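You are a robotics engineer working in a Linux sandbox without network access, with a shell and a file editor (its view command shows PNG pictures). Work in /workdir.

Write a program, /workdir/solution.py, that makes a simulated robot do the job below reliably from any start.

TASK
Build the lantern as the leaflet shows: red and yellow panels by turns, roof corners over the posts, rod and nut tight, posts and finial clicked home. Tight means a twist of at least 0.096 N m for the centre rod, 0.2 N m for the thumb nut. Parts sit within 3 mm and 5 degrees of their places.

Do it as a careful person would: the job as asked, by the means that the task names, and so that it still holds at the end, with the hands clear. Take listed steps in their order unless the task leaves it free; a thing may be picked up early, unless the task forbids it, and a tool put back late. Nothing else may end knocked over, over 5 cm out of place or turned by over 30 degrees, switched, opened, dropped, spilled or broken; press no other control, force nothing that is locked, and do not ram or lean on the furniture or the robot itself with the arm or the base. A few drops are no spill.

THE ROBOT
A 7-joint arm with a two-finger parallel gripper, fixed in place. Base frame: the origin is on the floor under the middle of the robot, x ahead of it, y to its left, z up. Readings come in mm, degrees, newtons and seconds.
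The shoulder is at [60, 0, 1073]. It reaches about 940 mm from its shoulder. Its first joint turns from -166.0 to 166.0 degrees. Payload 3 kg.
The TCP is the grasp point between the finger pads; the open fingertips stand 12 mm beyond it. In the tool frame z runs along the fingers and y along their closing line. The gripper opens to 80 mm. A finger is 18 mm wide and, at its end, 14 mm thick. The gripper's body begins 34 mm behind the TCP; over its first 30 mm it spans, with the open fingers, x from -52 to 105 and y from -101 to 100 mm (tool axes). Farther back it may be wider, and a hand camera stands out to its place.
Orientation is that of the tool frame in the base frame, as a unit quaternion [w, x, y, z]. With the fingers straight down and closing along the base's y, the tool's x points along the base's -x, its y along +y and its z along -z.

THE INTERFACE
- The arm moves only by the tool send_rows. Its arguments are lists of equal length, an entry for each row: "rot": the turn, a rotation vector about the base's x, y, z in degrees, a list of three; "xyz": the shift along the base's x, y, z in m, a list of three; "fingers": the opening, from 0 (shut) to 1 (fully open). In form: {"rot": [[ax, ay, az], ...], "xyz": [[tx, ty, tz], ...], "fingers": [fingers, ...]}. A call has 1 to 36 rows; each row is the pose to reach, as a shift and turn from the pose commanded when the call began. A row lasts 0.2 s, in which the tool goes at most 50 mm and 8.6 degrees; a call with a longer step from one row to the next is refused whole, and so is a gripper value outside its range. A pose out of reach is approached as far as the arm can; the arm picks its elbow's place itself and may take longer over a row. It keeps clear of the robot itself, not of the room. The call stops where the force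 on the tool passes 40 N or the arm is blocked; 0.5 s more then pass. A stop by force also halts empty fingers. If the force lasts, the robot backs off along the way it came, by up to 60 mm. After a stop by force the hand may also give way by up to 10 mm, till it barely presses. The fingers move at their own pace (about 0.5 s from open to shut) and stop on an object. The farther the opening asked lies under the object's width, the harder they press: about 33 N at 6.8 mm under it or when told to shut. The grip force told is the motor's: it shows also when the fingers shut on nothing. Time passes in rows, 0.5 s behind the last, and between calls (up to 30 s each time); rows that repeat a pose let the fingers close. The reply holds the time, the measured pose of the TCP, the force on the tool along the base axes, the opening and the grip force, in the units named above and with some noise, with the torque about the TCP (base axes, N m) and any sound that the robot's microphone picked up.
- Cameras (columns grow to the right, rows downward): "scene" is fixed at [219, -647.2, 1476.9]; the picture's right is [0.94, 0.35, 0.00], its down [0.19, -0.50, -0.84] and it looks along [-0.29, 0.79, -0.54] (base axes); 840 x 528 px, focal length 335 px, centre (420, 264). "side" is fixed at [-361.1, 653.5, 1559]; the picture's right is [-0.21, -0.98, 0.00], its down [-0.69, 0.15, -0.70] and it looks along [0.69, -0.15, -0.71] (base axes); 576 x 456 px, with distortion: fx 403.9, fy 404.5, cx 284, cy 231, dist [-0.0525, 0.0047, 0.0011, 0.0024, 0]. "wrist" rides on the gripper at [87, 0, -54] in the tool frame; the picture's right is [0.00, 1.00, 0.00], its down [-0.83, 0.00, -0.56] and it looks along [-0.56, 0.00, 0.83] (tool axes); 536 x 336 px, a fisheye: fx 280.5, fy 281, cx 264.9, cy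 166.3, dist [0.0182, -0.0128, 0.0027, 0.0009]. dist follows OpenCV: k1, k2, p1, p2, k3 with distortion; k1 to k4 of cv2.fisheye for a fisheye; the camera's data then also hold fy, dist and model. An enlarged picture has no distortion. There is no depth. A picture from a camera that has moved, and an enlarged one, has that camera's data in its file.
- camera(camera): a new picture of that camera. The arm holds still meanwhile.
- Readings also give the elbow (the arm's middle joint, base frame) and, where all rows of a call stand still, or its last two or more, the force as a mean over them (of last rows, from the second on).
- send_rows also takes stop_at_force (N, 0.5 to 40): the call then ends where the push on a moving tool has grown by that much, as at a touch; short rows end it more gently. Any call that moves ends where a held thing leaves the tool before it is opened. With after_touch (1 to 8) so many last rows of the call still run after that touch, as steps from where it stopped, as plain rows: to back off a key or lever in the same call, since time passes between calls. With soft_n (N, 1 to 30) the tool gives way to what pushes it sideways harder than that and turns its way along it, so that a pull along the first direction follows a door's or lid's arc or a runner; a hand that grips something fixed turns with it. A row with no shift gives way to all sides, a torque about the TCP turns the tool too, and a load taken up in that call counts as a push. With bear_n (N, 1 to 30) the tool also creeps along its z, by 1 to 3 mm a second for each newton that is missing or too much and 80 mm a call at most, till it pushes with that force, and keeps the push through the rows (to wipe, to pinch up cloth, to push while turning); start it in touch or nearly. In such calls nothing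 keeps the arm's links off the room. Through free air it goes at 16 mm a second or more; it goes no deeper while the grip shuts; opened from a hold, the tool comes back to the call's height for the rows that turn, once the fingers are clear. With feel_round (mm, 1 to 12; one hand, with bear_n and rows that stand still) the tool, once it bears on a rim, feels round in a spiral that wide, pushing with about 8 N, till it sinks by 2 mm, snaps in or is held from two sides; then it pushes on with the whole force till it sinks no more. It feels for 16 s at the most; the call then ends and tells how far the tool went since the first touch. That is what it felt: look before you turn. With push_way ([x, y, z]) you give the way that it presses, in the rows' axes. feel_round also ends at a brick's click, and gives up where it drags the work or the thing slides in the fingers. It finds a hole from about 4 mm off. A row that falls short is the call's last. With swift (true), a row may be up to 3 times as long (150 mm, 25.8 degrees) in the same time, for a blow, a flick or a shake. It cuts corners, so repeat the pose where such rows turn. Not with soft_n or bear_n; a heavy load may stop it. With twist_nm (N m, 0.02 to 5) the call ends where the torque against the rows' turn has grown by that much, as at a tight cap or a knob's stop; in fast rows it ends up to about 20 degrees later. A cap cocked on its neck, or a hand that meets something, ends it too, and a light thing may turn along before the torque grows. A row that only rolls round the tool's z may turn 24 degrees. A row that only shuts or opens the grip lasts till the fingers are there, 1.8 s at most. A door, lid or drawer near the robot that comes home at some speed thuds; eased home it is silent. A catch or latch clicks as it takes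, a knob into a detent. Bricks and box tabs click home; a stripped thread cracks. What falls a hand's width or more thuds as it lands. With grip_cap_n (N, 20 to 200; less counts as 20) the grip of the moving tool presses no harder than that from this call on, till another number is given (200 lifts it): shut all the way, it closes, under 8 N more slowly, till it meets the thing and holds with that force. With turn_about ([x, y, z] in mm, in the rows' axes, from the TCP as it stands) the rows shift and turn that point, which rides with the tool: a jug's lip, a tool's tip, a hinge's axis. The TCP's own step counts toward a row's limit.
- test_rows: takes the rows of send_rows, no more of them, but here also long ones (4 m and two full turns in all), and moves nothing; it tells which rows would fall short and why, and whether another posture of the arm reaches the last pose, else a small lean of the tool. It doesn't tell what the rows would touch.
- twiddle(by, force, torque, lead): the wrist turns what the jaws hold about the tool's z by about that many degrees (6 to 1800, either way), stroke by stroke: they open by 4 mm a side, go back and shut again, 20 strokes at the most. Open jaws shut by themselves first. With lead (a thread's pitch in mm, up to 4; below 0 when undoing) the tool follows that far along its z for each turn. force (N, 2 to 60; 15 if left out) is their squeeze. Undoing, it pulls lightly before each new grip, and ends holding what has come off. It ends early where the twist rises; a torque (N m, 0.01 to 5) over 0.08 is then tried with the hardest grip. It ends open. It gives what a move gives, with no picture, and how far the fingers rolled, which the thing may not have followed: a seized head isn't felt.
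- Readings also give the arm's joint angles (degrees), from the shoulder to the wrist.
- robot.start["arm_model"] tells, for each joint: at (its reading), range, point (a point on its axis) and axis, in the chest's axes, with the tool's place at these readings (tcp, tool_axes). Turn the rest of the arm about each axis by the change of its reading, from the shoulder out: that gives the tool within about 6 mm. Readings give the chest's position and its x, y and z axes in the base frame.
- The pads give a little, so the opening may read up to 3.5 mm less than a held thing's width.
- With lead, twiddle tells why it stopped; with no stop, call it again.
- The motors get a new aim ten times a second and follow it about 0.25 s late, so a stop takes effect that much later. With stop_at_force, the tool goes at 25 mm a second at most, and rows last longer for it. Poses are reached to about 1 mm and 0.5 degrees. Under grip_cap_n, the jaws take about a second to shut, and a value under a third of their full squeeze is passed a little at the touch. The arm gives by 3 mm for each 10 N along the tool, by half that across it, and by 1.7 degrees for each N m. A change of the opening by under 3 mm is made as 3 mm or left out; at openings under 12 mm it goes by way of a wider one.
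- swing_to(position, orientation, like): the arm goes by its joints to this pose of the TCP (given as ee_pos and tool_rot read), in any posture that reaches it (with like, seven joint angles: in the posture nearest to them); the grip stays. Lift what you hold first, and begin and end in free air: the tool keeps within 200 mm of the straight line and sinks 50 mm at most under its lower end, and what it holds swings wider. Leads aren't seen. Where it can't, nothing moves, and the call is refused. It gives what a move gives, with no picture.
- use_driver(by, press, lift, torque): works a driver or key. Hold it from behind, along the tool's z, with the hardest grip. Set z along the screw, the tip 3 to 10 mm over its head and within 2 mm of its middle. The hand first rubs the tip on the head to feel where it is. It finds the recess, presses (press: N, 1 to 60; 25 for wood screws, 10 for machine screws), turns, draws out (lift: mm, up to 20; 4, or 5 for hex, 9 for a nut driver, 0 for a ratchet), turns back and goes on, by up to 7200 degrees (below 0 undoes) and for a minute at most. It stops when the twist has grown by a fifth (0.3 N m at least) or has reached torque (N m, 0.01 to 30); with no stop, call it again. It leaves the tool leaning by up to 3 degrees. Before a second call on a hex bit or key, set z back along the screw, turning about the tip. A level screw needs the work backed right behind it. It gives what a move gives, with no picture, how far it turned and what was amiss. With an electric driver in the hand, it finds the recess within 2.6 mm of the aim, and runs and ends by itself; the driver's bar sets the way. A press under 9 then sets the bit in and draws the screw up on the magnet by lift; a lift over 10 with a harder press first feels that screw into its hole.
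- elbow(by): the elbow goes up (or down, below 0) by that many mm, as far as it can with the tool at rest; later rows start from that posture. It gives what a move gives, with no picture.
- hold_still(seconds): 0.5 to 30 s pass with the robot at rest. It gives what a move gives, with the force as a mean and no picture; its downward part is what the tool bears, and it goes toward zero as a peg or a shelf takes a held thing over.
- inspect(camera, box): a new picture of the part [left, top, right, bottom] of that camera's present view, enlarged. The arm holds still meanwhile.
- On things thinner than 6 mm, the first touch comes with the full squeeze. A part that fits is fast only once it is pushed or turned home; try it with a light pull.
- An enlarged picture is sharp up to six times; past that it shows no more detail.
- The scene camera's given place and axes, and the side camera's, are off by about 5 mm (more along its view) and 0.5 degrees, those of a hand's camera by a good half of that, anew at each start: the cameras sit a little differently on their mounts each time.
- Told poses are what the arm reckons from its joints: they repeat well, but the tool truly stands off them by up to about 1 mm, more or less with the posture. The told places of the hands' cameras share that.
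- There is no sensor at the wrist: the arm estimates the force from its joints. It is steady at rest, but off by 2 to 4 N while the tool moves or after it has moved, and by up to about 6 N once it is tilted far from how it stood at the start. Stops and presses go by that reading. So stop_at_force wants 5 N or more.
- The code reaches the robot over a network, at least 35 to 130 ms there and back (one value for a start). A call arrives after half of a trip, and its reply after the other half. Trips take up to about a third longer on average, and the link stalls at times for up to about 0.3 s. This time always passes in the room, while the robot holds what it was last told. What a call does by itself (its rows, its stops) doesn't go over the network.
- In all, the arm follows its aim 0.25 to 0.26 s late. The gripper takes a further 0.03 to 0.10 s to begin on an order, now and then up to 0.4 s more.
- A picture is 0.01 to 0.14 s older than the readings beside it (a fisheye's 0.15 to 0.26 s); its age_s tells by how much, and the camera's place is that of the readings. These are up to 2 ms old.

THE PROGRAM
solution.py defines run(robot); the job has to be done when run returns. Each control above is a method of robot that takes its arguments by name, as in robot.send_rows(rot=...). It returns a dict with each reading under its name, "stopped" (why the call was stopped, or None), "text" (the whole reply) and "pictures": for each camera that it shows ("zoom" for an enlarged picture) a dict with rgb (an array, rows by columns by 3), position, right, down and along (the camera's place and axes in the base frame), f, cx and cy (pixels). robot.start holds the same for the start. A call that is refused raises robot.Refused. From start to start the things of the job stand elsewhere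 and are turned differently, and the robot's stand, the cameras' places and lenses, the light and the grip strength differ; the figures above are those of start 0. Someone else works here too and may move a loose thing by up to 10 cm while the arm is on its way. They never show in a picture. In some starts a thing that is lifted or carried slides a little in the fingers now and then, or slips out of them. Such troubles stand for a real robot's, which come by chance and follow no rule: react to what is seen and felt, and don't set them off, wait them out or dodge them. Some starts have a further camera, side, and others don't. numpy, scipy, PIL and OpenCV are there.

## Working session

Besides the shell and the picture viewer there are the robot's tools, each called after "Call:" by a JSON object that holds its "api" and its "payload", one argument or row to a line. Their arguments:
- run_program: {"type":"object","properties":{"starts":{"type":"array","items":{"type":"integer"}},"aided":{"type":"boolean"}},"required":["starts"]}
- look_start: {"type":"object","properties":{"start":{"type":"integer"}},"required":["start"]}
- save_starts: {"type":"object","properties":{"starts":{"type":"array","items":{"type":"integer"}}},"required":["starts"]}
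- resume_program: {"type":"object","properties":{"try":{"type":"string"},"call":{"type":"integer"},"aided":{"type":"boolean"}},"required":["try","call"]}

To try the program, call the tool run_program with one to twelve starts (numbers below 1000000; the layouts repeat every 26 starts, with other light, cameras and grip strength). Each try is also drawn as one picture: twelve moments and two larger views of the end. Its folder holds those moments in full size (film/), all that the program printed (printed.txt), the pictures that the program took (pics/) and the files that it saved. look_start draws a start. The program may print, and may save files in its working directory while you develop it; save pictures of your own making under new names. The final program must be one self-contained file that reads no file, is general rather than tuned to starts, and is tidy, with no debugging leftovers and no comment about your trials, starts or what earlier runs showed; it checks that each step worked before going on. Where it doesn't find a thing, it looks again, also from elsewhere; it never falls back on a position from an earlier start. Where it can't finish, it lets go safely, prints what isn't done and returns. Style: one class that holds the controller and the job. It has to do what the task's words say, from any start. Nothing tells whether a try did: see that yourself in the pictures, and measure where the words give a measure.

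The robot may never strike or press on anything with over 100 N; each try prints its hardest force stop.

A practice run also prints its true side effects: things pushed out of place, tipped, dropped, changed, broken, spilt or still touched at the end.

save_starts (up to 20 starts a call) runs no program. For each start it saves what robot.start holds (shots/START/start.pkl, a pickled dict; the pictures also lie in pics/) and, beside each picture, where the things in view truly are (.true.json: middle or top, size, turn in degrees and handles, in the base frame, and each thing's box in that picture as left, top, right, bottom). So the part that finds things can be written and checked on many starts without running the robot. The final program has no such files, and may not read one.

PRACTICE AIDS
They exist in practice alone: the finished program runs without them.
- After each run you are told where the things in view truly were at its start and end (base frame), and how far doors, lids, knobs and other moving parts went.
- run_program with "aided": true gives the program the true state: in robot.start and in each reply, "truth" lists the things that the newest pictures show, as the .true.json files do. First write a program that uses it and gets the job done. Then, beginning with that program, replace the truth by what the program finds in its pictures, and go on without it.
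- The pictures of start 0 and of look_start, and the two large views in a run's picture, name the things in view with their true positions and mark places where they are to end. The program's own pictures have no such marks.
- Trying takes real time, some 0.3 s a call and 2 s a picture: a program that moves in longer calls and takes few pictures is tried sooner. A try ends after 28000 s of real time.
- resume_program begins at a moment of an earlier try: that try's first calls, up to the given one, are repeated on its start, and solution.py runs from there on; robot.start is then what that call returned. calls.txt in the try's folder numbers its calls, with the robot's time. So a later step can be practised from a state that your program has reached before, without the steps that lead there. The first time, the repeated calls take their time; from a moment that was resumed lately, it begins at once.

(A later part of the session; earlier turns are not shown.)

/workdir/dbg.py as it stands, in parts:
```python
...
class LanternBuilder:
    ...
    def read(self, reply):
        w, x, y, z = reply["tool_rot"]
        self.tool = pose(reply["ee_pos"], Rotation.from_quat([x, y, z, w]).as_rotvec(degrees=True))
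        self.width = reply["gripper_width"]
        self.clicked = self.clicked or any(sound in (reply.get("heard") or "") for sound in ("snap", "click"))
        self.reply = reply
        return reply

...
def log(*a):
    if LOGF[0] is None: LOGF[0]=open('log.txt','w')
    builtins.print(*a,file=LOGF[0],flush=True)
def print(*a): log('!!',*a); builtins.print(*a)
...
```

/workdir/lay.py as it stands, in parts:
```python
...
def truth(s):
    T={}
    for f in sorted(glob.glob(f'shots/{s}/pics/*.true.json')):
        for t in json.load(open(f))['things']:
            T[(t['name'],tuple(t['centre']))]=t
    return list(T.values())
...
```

```bash
cd /workdir && ./sm 037 038 | cut -c1-600; grep -n "left the tool" -B6 -A6 runs/037_start20/log.txt | cut -c1-260; ./lg 038_start20 12 14 | cut -c1-170
```

```text
037_start1 |1ro|2la <lamp is not where it was.>|3po|4po t3|5po|6po|7po|8po NOENTRY <post does not go in.> t10 <post did not click.> t10 <post did not click.> <post did not click.> <click")> call 473 real 1341 s sim 878.4
037_start11 |1ro t3|2la|3po|4po|5po|6po|7po|8po|9re|10re|11re t2|12ye|13ye FORCE#372 <arm did not get through.>|14ye t3|15fr t2|16ro|17nu t3|18fi <DONE> call 582 real 2491 s sim 1322.1
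037_start20 |1ro t5|2la|3po|4po|5po|6po|7po|8po t3|9re|10re|11re|12ye|13ye|14ye|15fr|16ro SLIP#462 <roof is not in the fingers.> <RuntimeError: the roof is not in the fingers> call 462 real 1406 s sim 878.6
037_start3 |1ro|2la|3po|4po|5po|6po|7po|8po|9re|10re t3|11re <lantern is not where it was.>|12ye|13ye <DOUBT yellow panel>|14ye|15fr|16ro|17nu|18fi <finial is not where it was.> <finial is not where it was.> <finial is not where it was.> <finial did not click.> <finial has shifted in the fingers.> <finial has shifted in the fingers.> <finial has shifted in the fingers.> <ror: the finial has shifted in the fingers> call 589 real 2427 s sim 1311.0
038_start0 |1ro|2la|3po|4po|5po|6po|7po|8po|9re|10re|11re|12ye|13ye|14ye|15fr|16ro|17nu|18fi NOENTRY <finial does not go in.> <DONE> call 649 real 2525 s sim 1369.2
038_start1 |1ro|2la|3po|4po|5po|6po|7po|8po|9re|10re|11re t3|12ye|13ye|14ye|15fr|16ro|17nu t3|18fi <finial has shifted in the fingers.> <finial has shifted in the fingers.> <finial has shifted in the fingers.> <DONE> call 688 real 2667 s sim 1493.2
038_start2 |1ro|2la|3po|4po|5po|6po|7po|8po|9re|10re t3|11re|12ye|13ye|14ye|15fr|16ro t4|17nu NOENTRY <nut does not go in.> t3|18fi <finial is not where it was.> <finial has shifted in the fingers.> t2 #735heard: thud <PRESS 3.0>3.5 -6.0>-1.6 -9.0>-1.7 -12.0>-3.2 -3.2>-3.3> <finial does not click.> <arm finds no way to take the finial.> <arm finds no way to take the finial.> <arm finds no way to take the finial.> <ine 1292, in build> call 774 real 2833 s sim 1584.4
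038_start20 |1ro|2la|3po|4po|5po|6po|7po|8po|9re|10re|11re|12ye <yellow panel met something.>|13ye|14ye|15fr|16ro|17nu t5|18fi <DONE> call 654 real 2661 s sim 1400.6
038_start3 |1ro|2la|3po|4po|5po|6po|7po|8po|9re|10re|11re|12ye|13ye|14ye|15fr t5|16ro|17nu NOENTRY <nut does not go in.>|18fi <DONE> call 669 real 2676 s sim 1479.2
038_start4 |1ro|2la|3po|4po|5po|6po|7po|8po|9re|10re|11re|12ye|13ye|14ye|15fr|16ro|17nu t3|18fi <finial is not where it was.> <DONE> call 636 real 2438 s sim 1394.7
038_start5 |1ro|2la|3po|4po|5po|6po|7po|8po|9re t3|10re|11re t3|12ye|13ye|14ye|15fr|16ro t3|17nu|18fi <DONE> call 651 real 2583 s sim 1395.7
038_start6 |1ro|2la|3po|4po|5po|6po|7po|8po|9re|10re|11re|12ye|13ye|14ye|15fr|16ro|17nu|18fi NOENTRY <finial does not go in.> NOENTRY <finial does not go in.> <finial has shifted in the fingers.> <DONE> call 776 real 2759 s sim 1526.1
212- fit102 #451 frame q=0.88 seen 0.71 d [-0.1 0.1 0.4 | -0.0 0.1 -0.0] true-fit [-0.2  1.2  0.4] tilt 0/0.1 yaw -63
213-== saved step16 call 451 real 1384 s sim 861.8 {'send_rows': 926, 'camera': 7, 'inspect': 77, 'test_rows': 39, 'twiddle': 197}
214---- step 16 roof at [0.0 0.0 160.7 | 0.0 0.0 0.0]
215- search103 #455 roof 0.79 [647.4 196.2 748.0 | 0.0 0.0 32.8] true-fit [-0.4  1.8 -0. ] tilt 0/0.0 yaw -87 0.3s
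216- plan roof pick [ 0.  0. 14.] 536 put [-0.  0.  0.] 589 tests 1 0.1s
217- fit104 #458 roof q=0.92 seen 0.92 d [-0.4 0.2 -0.3 | -0.0 -0.0 0.1] true-fit [0.  1.6 0.3] tilt 0/0.0 yaw -87
218:   #462 send_rows {}: stopped in row 4: the held thing left the tool; the commanded pose is now the measured one
219-!! Trying again, as the roof is not in the fingers.
220-!! RuntimeError: the roof is not in the fingers
221-
222-During handling of the above exception, another exception occurred:
223-
224-Traceback (most recent call last):
--- step 12 yellow panel at [58.5 -33.8 16.0 | 0 0 60.0]
 plan yellow panel pick [ 12. -21. 29.] 641 tests 1 0s
 fit76 #383 yellow panel q=0.92 seen 0.59 d [2.8 2.2 0.2 | -0.1 0.4 -0.5] true-fit [-1.8 1.6 1.4] tilt 0/0.5 yaw -179
 picked #387 w 4.0 g 32
 fit77 #390 lantern q=0.95 seen 0.55 d [0.3 -1.5 0.4 | 0 0 -0.1] true-fit [0.3 3.5 0.7] tilt 0/0.0 yaw -3
 fit78 #392 yellow panel held q=0.97 seen 0.76 d [1.0 0.1 -1.5 | -0.5 -0.3 0.1] foot [ 0.3 1.1 -1.3] first 0.97 true-fit [1. 0.3 0.6] tilt 39/38.6 yaw 177
 #395 send_rows {'stop_at_force': 12}: stopped in row 13: the force on the tool changed by as much as was asked; the commanded pose now lies on the row's line, as far alo
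!! Trying again, as the yellow panel met something.
 fit79 #397 lantern q=0.96 seen 0.61 d [0.4 -0.1 0.2 | 0 0 0] true-fit [-0.1 3.5 0.5] tilt 0/0.0 yaw -3
 fit80 #399 yellow panel held q=0.93 seen 0.76 d [0.1 0 -0.2 | 0 0 -0.1] foot [ 0.2 0. -0.2] first 0.93 true-fit [0.9 1.6 0.7] tilt 38/38.1 yaw -148
 fit81 #404 lantern q=0.93 seen 0.12 d [-0.3 2.4 0.1 | 0 0 0.1] true-fit [0.2 1.2 0.5] tilt 0/0.0 yaw -3
 put [ 21. -11. 63.] 603
 entered #411 gate 15 at [0. 0.] calls 6 12.3>11.6
 lows 4.0>3.4 -4.5>-0.3 -0.3>-0.4
 fit82 #417 yellow panel q=1.00 seen 0.17 d [0 -0.1 -0.7 | 0.4 0.2 -0.5] true-fit [0.6 1.7 1.2] tilt 0/0.4 yaw -123
--- step 13 yellow panel at [0 67.5 16.0 | 0 0 180.0]
 plan yellow panel pick [ 13. -20. 32.] 668 tests 1 0s
 fit83 #420 yellow panel q=0.68 seen 0.59 d [2.2 2.2 0.1 | 0 0.5 -0.7] true-fit [-0.5 1.6 1.5] tilt 0/0.5 yaw -179
 picked #424 w 4.0 g 32
 fit84 #427 lantern q=0.91 seen 0.51 d [0 -2.4 0.1 | 0 0 -0.1] true-fit [0.2 3.6 0.4] tilt 0/0.0 yaw -3
 fit85 #429 yellow panel held q=0.98 seen 0.67 d [-0.2 0.2 -1.1 | -0.5 -0.4 -0.1] foot [-0.9 1.2 -0.9] first 0.98 true-fit [0.9 1.2 0.4] tilt 38/38.4 yaw 177
 fit86 #434 lantern q=0.80 seen 0.13 d [0.4 1.8 -0.2 | 0 0 0.1] true-fit [-0.2 1.8 0.6] tilt 0/0.0 yaw -3
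 put [ -3. -24. -6.] 499
 entered #441 gate 15 at [0. 0.] calls 6 12.3>11.8
 lows 4.0>3.5 -4.5>0.4 0.4>0.4
 fit87 #447 yellow panel q=0.91 seen 0.17 d [0 0.3 -0.2 | -1.8 0.5 -0.1] true-fit [-1.6 1. 0.8] tilt 2/1.9 yaw 177
--- step 14 yellow panel at [-58.5 -33.8 16.0 | 0 0 -60.0]
 plan yellow panel pick [ 14. -20. 35.] 698 tests 1 0.1s
 fit88 #451 yellow panel q=0.85 seen 0.50 d [2.1 2.6 0.1 | -0.1 0.5 -0.1] true-fit [0.3 1.1 1.4] tilt 0/0.5 yaw -179
 picked #455 w 4.0 g 32
 fit89 #458 lantern q=0.94 seen 0.44 d [-0.5 -1.6 0.1 | 0 0 -0.1] true-fit [0.3 3.4 0.5] tilt 0/0.0 yaw -3
 fit90 #460 yellow panel held q=0.97 seen 0.68 d [-0.6 0.1 -0.8 | -0.3 -0.2 -0.1] foot [-1.1 0.8 -0.6] first 0.96 true-fit [0.5 0.5 0.6] tilt 39/38.7 yaw 177
 fit91 #465 lantern q=0.87 seen 0.13 d [1.1 0.7 0 | 0 0 0] true-fit [-0.8 2.8 0.5] tilt 0/0.0 yaw -3
 put [-20. -12. -58.] 481
 entered #472 gate 15 at [0. 0.] calls 6 12.3>12.3
 lows 4.0>3.4 -4.5>0.1 0.1>0.0
 fit92 #478 yellow panel q=1.00 seen 0.17 d [0 0 -0.1 | 0 -0.2 -0.3] true-fit [-0.2 2.2 0.7] tilt 0/0.2 yaw 117
```

View /workdir/start0/pics/000_side.png

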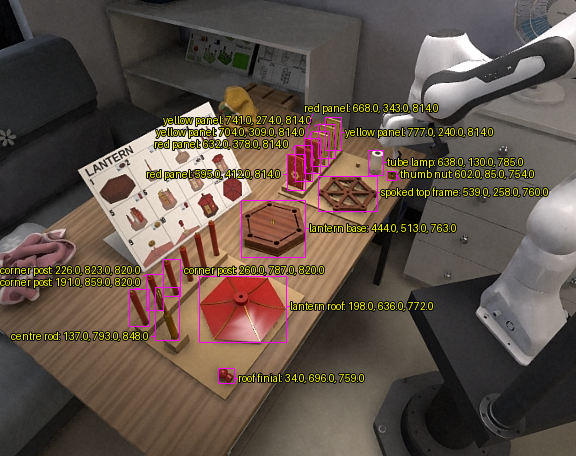

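```bash
cd /workdir && tail -6 runs/037_start20/trace.txt; ls runs/037_start20 | grep -v "^fit\|^step"; tail -4 runs/037_start20/calls.txt; python3 - <<'E'
import pickle
from dbg import *
d=pickle.load(open('runs/037_start20/end.pkl','rb'))
print(d.keys())
E
grep -h "picked" runs/038_start20/log.txt | tr '\n' ';'; echo; grep -h "roof held\|frame held\|nut held\|lamp held" runs/038_*/log.txt | sed 's/true-fit.*//; s/  */ /g' | cut -c1-130
```

```text
454 send_rows t869.7 [642.3, 181.1, 937.4] w20.5 g0 F[-0.5, -2.5, 0.0] 
457 send_rows t872.4 [647.6, 196.4, 843.9] w48.2 g0 F[0.2, 0.7, 0.3] 
459 send_rows t873.7 [646.9, 197.0, 823.1] w48.2 g0 F[2.5, -0.6, 1.5] 
460 send_rows t875.7 [647.3, 196.9, 793.7] w48.2 g0 F[1.4, 0.4, 1.3] {'stop_at_force': 12}
461 send_rows t877.2 [647.2, 196.8, 793.8] w30.2 g32 F[1.2, 0.3, 1.4] 
462 send_rows t878.6 [646.7, 196.9, 823.1] w20.5 g0 F[0.7, -0.3, 0.7] 
calls.txt
end.pkl
film
film.png
log.txt
pics
printed.txt
solution.py
trace.txt
truth.txt
459 873.7 s send_rows
460 875.7 s send_rows
461 877.2 s send_rows
462 878.6 s send_rows
dict_keys(['k', 'step', 'skip', 'shoulder', 'mount', 'cast', 'table', 'base', 'things', 'racks', 'held', 'hold', 'sounds', 'tool', 'width', 'aim', 'opening', 'wide_view', 'lows', 'calls'])
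 picked #31 w 7.6 g 32; picked #79 w 33.8 g 32; picked #104 w 14.8 g 32; picked #138 w 14.8 g 32; picked #171 w 14.8 g 32; picked #203 w 14.8 g 32; picked #233 w 14.8 g 33; picked #265 w 14.8 g 32; picked #298 w 4.0 g 32; picked #328 w 4.0 g 32; picked #357 w 4.0 g 32; picked #387 w 4.0 g 32; picked #424 w 4.0 g 32; picked #455 w 4.0 g 32; picked #491 w 10.4 g 32; picked #528 w 30.6 g 32; picked #563 w 27.4 g 32; picked #633 w 21.2 g 32;
 fit23 #83 lamp held q=1.00 seen 0.60 d [-0.3 0.6 0.0 | -0.1 0.6 0.0] foot [ 0.1 0.7 -0.5] first 1.00 
 fit95 #479 frame held q=0.81 seen 0.69 d [0.3 0.5 0.1 | -0.0 -0.2 0.3] foot [0.3 0.7 0.2] first 0.80 
 fit101 #513 roof held q=0.92 seen 0.65 d [1.2 0.5 0.2 | 0.1 0.0 8.4] foot [1.2 0.4 0.2] first 0.90 
 fit106 #545 nut held q=0.72 seen 0.63 d [-0.8 0.6 0.6 | -0.0 -0.8 -0.0] foot [-1. 0.6 0.6] first 0.72 
 fit108 #550 nut held q=0.75 seen 0.73 d [-0.0 0.1 0.0 | -0.0 -0.4 -0.0] foot [-0.2 0.1 0. ] first 0.75 
 fit23 #86 lamp held q=0.94 seen 0.53 d [0.8 0.3 0.5 | 0.1 0.5 -0.1] foot [1.1 0.1 0.1] first 0.94 
 fit95 #508 frame held q=0.79 seen 0.68 d [0.3 0.3 -0.5 | 0.0 -0.3 0.2] foot [ 0.2 0.4 -0.3] first 0.77 
 fit102 #546 roof held q=0.95 seen 0.66 d [-0.4 0.3 -0.3 | 0.1 0.3 -7.8] foot [-0.2 0.2 -0.3] first 0.90 
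 fit107 #581 nut held q=0.80 seen 0.87 d [-0.5 0.3 0.7 | -0.0 -0.4 -0.0] foot [-0.6 0.3 0.7] first 0.80 
 fit109 #586 nut held q=0.83 seen 0.76 d [-0.3 0.1 0.2 | -0.0 -0.2 -0.0] foot [-0.4 0.1 0.2] first 0.83 
 fit23 #84 lamp held q=0.95 seen 0.60 d [0.9 0.1 -0.5 | 0.1 0.3 -0.1] foot [ 1.1 -0.1 -0.8] first 0.95 
 fit95 #506 frame held q=0.82 seen 0.70 d [0.3 0.2 -0.1 | -0.1 -0.2 0.2] foot [0.2 0.3 0. ] first 0.81 
 fit101 #538 roof held q=0.92 seen 0.66 d [-0.2 0.2 0.2 | 0.0 -0.1 -7.3] foot [-0.2 0.2 0.2] first 0.91 
 fit106 #590 nut held q=0.69 seen 0.87 d [0.2 0.2 0.4 | 0.0 -0.6 -0.0] foot [0.1 0.2 0.4] first 0.69 
 fit108 #595 nut held q=0.72 seen 0.87 d [0.0 0.1 0.0 | 0.0 -0.1 -0.0] foot [-0. 0.1 0. ] first 0.72 
 fit110 #638 nut held q=0.65 seen 0.87 d [0.2 0.1 -0.1 | 0.0 -0.8 -0.0] foot [-0.1 0.1 -0.1] first 0.65 
 fit112 #642 nut held q=0.75 seen 0.87 d [-0.0 -0.0 0.0 | 0.0 -0.2 0.0] foot [-0.1 -0. 0. ] first 0.75 
 fit23 #82 lamp held q=0.98 seen 0.53 d [0.5 0.0 0.4 | -0.2 0.6 0.3] foot [ 0.9 0.4 -0.2] first 0.98 
 fit97 #494 frame held q=0.86 seen 0.69 d [0.2 -0.1 -0.5 | -0.2 -2.7 0.5] foot [-0.5 0.3 1.4] first 0.85 
 fit103 #531 roof held q=0.91 seen 0.72 d [0.5 0.0 0.4 | -0.1 -1.2 -7.8] foot [-0.5 0.1 0.4] first 0.91 
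 fit108 #566 nut held q=0.83 seen 0.64 d [-0.1 0.0 -0.0 | 0.0 -0.7 -0.0] foot [-0.3 0. -0. ] first 0.83 
 fit110 #571 nut held q=0.79 seen 0.64 d [-0.3 0.0 0.2 | -0.0 -0.4 -0.0] foot [-0.4 0. 0.2] first 0.79 
 fit23 #82 lamp held q=0.99 seen 0.58 d [-0.0 -0.4 -0.0 | -0.0 0.4 0.0] foot [ 0.2 -0.4 -0.3] first 0.99 
 fit95 #464 frame held q=0.84 seen 0.75 d [0.2 -0.6 -0.4 | -0.0 -0.1 -0.2] foot [ 0.2 -0.7 -0.3] first 0.83 
 fit102 #527 roof held q=0.92 seen 0.68 d [0.7 -0.5 0.2 | -0.0 0.2 6.8] foot [ 0.9 -0.5 0.2] first 0.92 
 fit107 #557 nut held q=0.84 seen 0.65 d [-1.8 -0.6 1.1 | 0.0 -2.1 -0.0] foot [-2.3 -0.6 1.1] first 0.76 
 fit109 #562 nut held q=0.88 seen 0.73 d [-0.1 -0.1 0.0 | -0.0 0.7 0.0] foot [ 0.1 -0.1 0.1] first 0.88 
 fit111 #607 nut held q=0.85 seen 0.71 d [-0.1 0.0 -0.0 | 0.0 -0.2 -0.0] foot [-0.1 0. -0. ] first 0.85 
 fit113 #611 nut held q=0.87 seen 0.71 d [0.0 -0.0 -0.0 | -0.0 0.1 -0.0] foot [ 0. -0. -0.] first 0.87 
 fit23 #85 lamp held q=0.93 seen 0.60 d [-0.3 0.5 -0.8 | -0.0 0.3 -0.0] foot [-0. 0.5 -1.1] first 0.93 
 fit95 #482 frame held q=0.74 seen 0.71 d [0.4 0.7 -0.1 | -0.1 -0.2 0.4] foot [0.4 1. 0. ] first 0.73 
 fit101 #518 roof held q=0.90 seen 0.64 d [-0.0 0.4 0.2 | -0.1 0.2 0.3] foot [0.1 0.5 0.3] first 0.89 
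 fit106 #548 nut held q=0.57 seen 0.87 d [-0.5 0.3 0.1 | -0.0 -0.1 -0.0] foot [-0.5 0.3 0.1] first 0.57 
 fit108 #553 nut held q=0.74 seen 0.77 d [-0.4 0.3 0.3 | 0.0 -0.5 -0.0] foot [-0.5 0.3 0.3] first 0.74 
 fit23 #81 lamp held q=0.96 seen 0.59 d [-0.1 0.3 -0.5 | 0.1 0.1 -0.1] foot [-0. 0.1 -0.6] first 0.96 
 fit95 #512 frame held q=0.81 seen 0.75 d [-0.1 0.2 0.1 | -0.1 -0.4 0.2] foot [-0.2 0.4 0.4] first 0.80 
 fit101 #547 roof held q=0.89 seen 0.71 d [-1.7 0.1 0.2 | 0.0 -0.1 8.2] foot [-1.8 0.1 0.2] first 0.88 
 fit106 #589 nut held q=0.76 seen 0.87 d [-0.2 0.3 0.1 | -0.0 -0.6 -0.0] foot [-0.4 0.3 0.1] first 0.76 
 fit108 #594 nut held q=0.77 seen 0.87 d [-0.0 0.0 0.0 | -0.0 -0.1 -0.0] foot [-0.1 0. 0. ] first 0.77 
 fit23 #81 lamp held q=0.98 seen 0.58 d [-0.1 0.1 -0.1 | -0.0 0.3 0.0] foot [ 0.1 0.1 -0.4] first 0.98 
 fit95 #484 frame held q=0.80 seen 0.66 d [0.4 0.0 -0.3 | -0.1 -0.2 0.2] foot [ 0.4 0.1 -0.2] first 0.80 
 fit101 #518 roof held q=0.90 seen 0.62 d [-1.3 -0.1 0.2 | 0.0 -0.3 7.7] foot [-1.5 -0.2 0.2] first 0.90 
 fit106 #547 nut held q=0.71 seen 0.87 d [-0.7 0.0 0.6 | -0.0 -0.4 -0.0] foot [-0.8 0. 0.6] first 0.71 
 fit108 #552 nut held q=0.73 seen 0.87 d [-0.1 -0.0 0.1 | -0.0 -0.1 0.0] foot [-0.1 -0. 0.1] first 0.73 
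```

```bash
cd /workdir && for s in 2 3 20; do echo "=== $s"; W=260 ./lg 038_start$s 17 | grep -v twiddle; done; grep -h "entered.*gate \(22\|35.5\|13 \|80\|6.5\)" runs/038_*/log.txt | sed 's/  */ /g' | cut -c1-110 | sort -k4,4n | awk '{$2=""; print}' | tr '\n' ';'
```

```text
=== 2
--- step 17 nut at [0 0 208.7 | 0 0 0]
 search103 #580 nut 0.71 [616.0 153.4 747.6 | 0 0 0] true-fit [-0. 0.6 0.2] tilt 0/0.0 yaw 114 0.6s
 plan nut pick [-0. 0. 15.] 500 tests 1 0.1s
 fit104 #583 nut q=0.76 seen 0.87 d [-0.1 0.7 0 | 0 0 0] true-fit [ 0. -0. 0.2] tilt 0/0.0 yaw 114
 picked #587 w 29.2 g 28
 fit105 #589 lantern q=0.82 seen 0.61 d [0.5 -1.0 -0.4 | 0 0 0] true-fit [-2.4 1.2 -0.1] tilt 0/0.0 yaw -49
 fit106 #590 nut held q=0.69 seen 0.87 d [0.2 0.2 0.4 | 0 -0.6 0] foot [0.1 0.2 0.4] first 0.69 true-fit [-0.5 -0.5 1. ] tilt 15/14.4 yaw 137
 fit107 #594 lantern q=0.82 seen 0.53 d [-0.6 0.4 0 | 0 0 0.5] true-fit [-1.8 0.8 -0.1] tilt 0/0.0 yaw -49
 fit108 #595 nut held q=0.72 seen 0.87 d [0 0.1 0 | 0 -0.1 0] foot [-0. 0.1 0. ] first 0.72 true-fit [0.6 0.1 1. ] tilt 1/0.2 yaw -85
 put [ -1. -0. 139.] 494
 not entered 22 29.0>29.8 19.3>24.9 28.5>29.9 19.3>25.0 28.5>29.6 19.3>24.8 28.5>29.5 19.3>24.9 28.5>29.5 19.3>24.9 28.5>29.7 19.3>24.9 28.5>29.8 19.3>24.8 28.5>29.4
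!! Trying again, as the nut does not go in.
 fit109 #637 lantern q=0.83 seen 0.61 d [0.3 -0.1 -0.1 | 0 0 -0.4] true-fit [-2.1 0.9 0. ] tilt 0/0.0 yaw -49
 fit110 #638 nut held q=0.65 seen 0.87 d [0.2 0.1 -0.1 | 0 -0.8 0] foot [-0.1 0.1 -0.1] first 0.65 true-fit [ 0.4 -0.2 1.4] tilt 14/13.5 yaw 172
 fit111 #641 lantern q=0.85 seen 0.53 d [-0.3 0.1 -0.1 | 0 0 -0.1] true-fit [-1.8 0.7 0.1] tilt 0/0.0 yaw -49
 fit112 #642 nut held q=0.75 seen 0.87 d [0 0 0 | 0 -0.2 0] foot [-0.1 -0. 0. ] first 0.75 true-fit [0.9 0.6 1.3] tilt 1/0.2 yaw -86
 put [ -1. -1. 138.] 491
 entered #655 gate 22 at [-0.6 0. ] calls 12 19.3>24.7 19.3>24.5 19.3>19.3
 lows 10.5>11.3 4.0>6.8 6.0>5.8
 fit113 #676 nut q=0.56 seen 0.79 d [-0.9 0 1.2 | -0.1 0 0] true-fit [ 0.1 0.7 -1. ] tilt 0/0.1 yaw -168
=== 3
--- step 17 nut at [0 0 208.7 | 0 0 0]
 search104 #547 nut 0.72 [548.2 53.4 748.3 | 0 0 0] true-fit [-0.2 -0.4 -0.5] tilt 0/0.0 yaw 45 0.7s
 plan nut pick [ 0. -0. 24.] 416 tests 1 0.1s
 fit105 #550 nut q=0.66 seen 0.87 d [0.5 -0.6 0 | 0 0 0] true-fit [-0.8 0.2 -0.6] tilt 0/0.0 yaw 45
 picked #554 w 28.2 g 30
 fit106 #556 lantern q=0.80 seen 0.61 d [-1.1 0.5 0 | 0 0 -0.3] true-fit [ 1.3 -1.7 -1. ] tilt 0/0.0 yaw -155
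 fit107 #557 nut held q=0.84 seen 0.65 d [-1.8 -0.6 1.1 | 0 -2.1 0] foot [-2.3 -0.6 1.1] first 0.76 true-fit [-1.1 -1.5 0.7] tilt 15/12.9 yaw 78
 fit108 #561 lantern q=0.84 seen 0.53 d [0.8 0.1 0 | 0 0 0] true-fit [ 0.5 -1.9 -1. ] tilt 0/0.0 yaw -155
 fit109 #562 nut held q=0.88 seen 0.73 d [-0.1 -0.1 0 | 0 0.7 0] foot [ 0.1 -0.1 0.1] first 0.88 true-fit [ 2.2 -0.3 0.4] tilt 2/0.9 yaw -147
 put [ -1. -1. 136.] 493
 not entered 22 29.0>29.1 19.3>24.6 28.5>28.3 19.3>24.4 28.5>28.4 19.3>24.3 28.5>27.8 19.3>24.4 28.5>28.1 19.3>24.6 28.5>28.3 19.3>24.3 28.5>28.0 19.3>24.6 28.5>28.2
!! Trying again, as the nut does not go in.
 fit110 #606 lantern q=0.81 seen 0.59 d [-0.8 -0.8 -0.2 | 0 0 0] true-fit [ 1.3 -1.1 -0.8] tilt 0/0.0 yaw -155
 fit111 #607 nut held q=0.85 seen 0.71 d [-0.1 0 0 | 0 -0.2 0] foot [-0.1 0. -0. ] first 0.85 true-fit [-0.4 -1.8 1.6] tilt 15/13.4 yaw 113
 fit112 #610 lantern q=0.83 seen 0.53 d [0.7 0.8 0.1 | 0 0 0] true-fit [ 0.5 -1.9 -0.8] tilt 0/0.0 yaw -155
 fit113 #611 nut held q=0.87 seen 0.71 d [0 0 0 | 0 0.1 0] foot [ 0. -0. -0.] first 0.87 true-fit [ 1.7 -0.6 0.8] tilt 1/0.1 yaw -147
 put [ -1. -1. 136.] 492
 entered #618 gate 22 at [0. 0.] calls 6 19.3>18.3
 lows 10.5>9.5 4.0>6.1 5.3>5.5
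 fit114 #638 nut q=0.71 seen 0.78 d [-0.1 -0.7 -0.6 | 0 0 0] true-fit [ 0.7 -1.2 -0.2] tilt 0/0.0 yaw 169
=== 20
--- step 17 nut at [0 0 208.7 | 0 0 0]
 search105 #556 nut 0.67 [575.6 -426.0 747.5 | 0 0 0] true-fit [1.4 2. 0.3] tilt 0/0.0 yaw 145 0.7s
 plan nut pick [-0. 0. 25.] 590 tests 1 0.1s
 fit106 #559 nut q=0.68 seen 0.87 d [0.1 0.3 0 | 0 0 0] true-fit [1.3 1.7 0.3] tilt 0/0.0 yaw 145
 picked #563 w 27.4 g 32
 fit107 #565 lantern q=0.79 seen 0.60 d [0.2 -0.4 -0.1 | 0 0 -0.1] true-fit [ 0.7 3.2 -0. ] tilt 0/0.0 yaw -3
 fit108 #566 nut held q=0.83 seen 0.64 d [-0.1 0 0 | 0 -0.7 0] foot [-0.3 0. -0. ] first 0.83 true-fit [0.3 0.5 0.7] tilt 15/14.7 yaw 155
 fit109 #570 lantern q=0.82 seen 0.52 d [0 0.3 -0.6 | 0 0 0] true-fit [0.7 2.9 0.6] tilt 0/0.0 yaw -3
 fit110 #571 nut held q=0.79 seen 0.64 d [-0.3 0 0.2 | 0 -0.4 0] foot [-0.4 0. 0.2] first 0.79 true-fit [0.8 1.5 1.9] tilt 0/0.8 yaw -69
 put [ -0. -0. 135.] 588
 entered #597 gate 22 at [-0.3 -0.5] calls 25 19.3>25.2 19.3>25.2 19.3>25.1 19.3>25.4 19.3>19.1
 lows 10.5>10.5 4.0>6.9 6.1>6.6
 fit111 #617 nut q=0.63 seen 0.78 d [0.3 0.5 1.0 | -0.1 0 0] true-fit [ 0.4 2.4 -0.3] tilt 0/0.1 yaw -112
entered  gate 6.5 at [0. 0.] calls 4 3.8>4.2;entered  gate 6.5 at [0. 0.] calls 5 3.8>6.4;entered  gate 6.5 at [0. 0.] calls 6 3.8>4.0;entered  gate 6.5 at [-0.7 -1.3] calls 28 3.8>6.5 3.8>7.2 3.8>7.1 3.8>7.9 3.8>4.4;entered  gate 6.5 at [0. 0.] calls 6 3.8>6.1;entered  gate 6.5 at [0. 0.] calls 4 3.8>4.2;entered  gate 6.5 at [0. 0.] calls 3 3.8>3.6;entered  gate 6.5 at [0. 0.] calls 6 3.8>4.0;entered  gate 13 at [0. 0.] calls 3 10.3>11.0;entered  gate 13 at [0. 0.] calls 3 10.3>10.4;entered  gate 13 at [0. 0.] calls 3 10.3>10.5;entered  gate 13 at [0. 0.] calls 3 10.3>10.8;entered  gate 13 at [0. 0.] calls 6 10.3>11.1;entered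  gate 13 at [0. 0.] calls 6 10.3>11.2;entered  gate 13 at [-0.7 -0. ] calls 15 10.3>15.0 10.3>15.2 10.3>10.5;entered  gate 13 at [0.3 0.6] calls 23 10.3>15.2 10.3>14.9 10.3>14.9 10.3>11.3;entered  gate 22 at [0. 0.] calls 3 19.3>19.2;entered  gate 22 at [0. 0.] calls 6 19.3>19.6;entered  gate 22 at [-0.6 -0. ] calls 15 19.3>25.2 19.3>25.2 19.3>19.6;entered  gate 22 at [-0.3 -0.5] calls 25 19.3>25.2 19.3>25.2 19.3>25.1 19.3>25.4 19.3>19.1;entered  gate 22 at [0. 0.] calls 3 19.3>19.2;entered  gate 22 at [-0.6 0. ] calls 15 19.3>24.8 19.3>24.9 19.3>18.4;entered  gate 22 at [0. 0.] calls 6 19.3>18.3;entered  gate 22 at [-0.6 0. ] calls 12 19.3>24.7 19.3>24.5 19.3>19.3;entered  gate 35.5 at [0. 0.] calls 5 32.8>32.8;entered  gate 35.5 at [0. 0.] calls 3 32.8>32.7;entered  gate 35.5 at [0. 0.] calls 3 32.8>32.8;entered  gate 35.5 at [0. 0.] calls 3 32.8>33.0;entered  gate 35.5 at [0. 0.] calls 6 32.8>33.4;entered  gate 35.5 at [0. 0.] calls 6 32.8>35.0;entered  gate 35.5 at [0. 0.] calls 3 32.8>32.9;entered  gate 35.5 at [0. 0.] calls 6 32.8>33.5;entered  gate 80 at [0. 0.] calls 6 77.3>77.9;entered  gate 80 at [0. 0.] calls 5 77.3>77.8;entered  gate 80 at [0. 0.] calls 3 77.3>77.7;entered  gate 80 at [0. 0.] calls 6 77.3>77.1;entered  gate 80 at [0. 0.] calls 6 77.3>77.1;entered  gate 80 at [0. 0.] calls 3 77.3>77.6;entered  gate 80 at [0. 0.] calls 6 77.3>77.2;entered  gate 80 at [0. 0.] calls 3 77.3>77.7;
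```

```bash
cd /workdir && python3 - <<'E'
import glob,re,ast
for run in sorted(glob.glob('runs/038_*')):
    L=open(run+'/log.txt').read()
    c={int(a):int(b) for a,b in re.findall(r'saved step(\d+) call (\d+)',L)}
    out=[];last=None;by=None
    for l in open(run+'/truth.txt'):
        n,t=l.split(' ',1); n=int(n); T=ast.literal_eval(t)
        D={x[0]:x for x in T}
        if 'lantern base' in D: by=D['lantern base'][2]
        if n>=c[17]-3 and 'lantern roof' in D and D['lantern roof'][1][2]>900:
            r=D['lantern roof']; e=round((r[2]-by+30)%60-30)
            if e!=last: out.append('#%d:%d'%(n,e)); last=e
    print(run[5:],c[17],c[18],out)
E
W=200 ./lg 038_start3 16; W=250 ./lg 038_start3 17 | grep twiddle | cut -c1-220
```

```text
038_start0 530 578 ['#530:0']
038_start1 567 623 ['#567:0']
038_start2 576 676 ['#576:0']
038_start20 552 617 ['#552:0']
038_start3 542 638 ['#542:-1', '#638:-3']
038_start4 533 590 ['#533:-1']
038_start5 574 620 ['#574:1', '#620:0']
038_start6 533 577 ['#533:0']
--- step 16 roof at [0 0 160.7 | 0 0 0]
 fit97 #509 lantern q=0.88 seen 0.80 d [0.1 1.1 0.4 | 0 0 0] true-fit [ 0.2 -1.3 -1. ] tilt 0/0.0 yaw -155
 search98 #513 roof 0.22 [108.7 567.6 748.1 | 0 0 41.2] true-fit [ 0.3 -0.6 -0.1] tilt 0/0.0 yaw -121 0.3s
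 search99 #517 roof 0.82 [108.2 567.0 748.4 | 0 0 59.3] true-fit [ 0.8 -0. -0.4] tilt 0/0.0 yaw -121 2.3s
 plan roof pick [ 0. 0. 34.] 487 tests 1 0.1s
 fit100 #520 roof q=0.93 seen 0.98 d [1.3 0.8 0.4 | 0 0 0.1] true-fit [-0.5 -0.8 -0.8] tilt 0/0.0 yaw -121
 picked #524 w 29.4 g 28
 fit101 #526 lantern q=0.68 seen 0.59 d [0.4 3.0 -0.4 | 0 0 0.2] true-fit [-0.3 -4.3 -0.6] tilt 0/0.0 yaw -155
 fit102 #527 roof held q=0.92 seen 0.68 d [0.7 -0.5 0.2 | 0 0.2 6.8] foot [ 0.9 -0.5 0.2] first 0.92 true-fit [ 0. 0.3 -0.8] tilt 15/15.1 yaw 166
 put [ 0. -0. 38.] 492
 entered #533 gate 35.5 at [0. 0.] calls 3 32.8>33.0
 entered #536 gate 13 at [0. 0.] calls 3 10.3>10.8
 lows 4.0>4.6 -4.5>-0.2 -0.2>0.1
 fit103 #542 roof q=0.91 seen 0.93 d [0.1 -0.1 -0.4 | 0.1 0 -0.2] true-fit [-1. -0.1 -0.3] tilt 0/0.1 yaw -156
 #627 twiddle {'by': 1800, 'force': 30, 'torque': 07, 'lead': 1.25}: fingers rolled: 771.0 / strokes: 7
 #630 twiddle {'by': 1800, 'force': 30, 'torque': 07, 'lead': 1.25}: fingers rolled: 651.0 / strokes: 8
 #632 twiddle {'by': 1800, 'force': 30, 'torque': 07, 'lead': 1.25}: fingers rolled: 477.0 / strokes: 7 / stopped: the twist at the wrist rose to the torque asked for
 #634 twiddle {'by': 150, 'force': 30, 'torque': 0.30000000000000004, 'lead': 1.25}: fingers rolled: 65.0 / strokes: 2 / stopped: the twist at the wrist rose to the torque asked for
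 #636 twiddle {'by': 150, 'force': 30, 'torque': 0.30000000000000004, 'lead': 1.25}: fingers rolled: 1.0 / strokes: 2 / stopped: the twist at the wrist rose to the torque asked for
```

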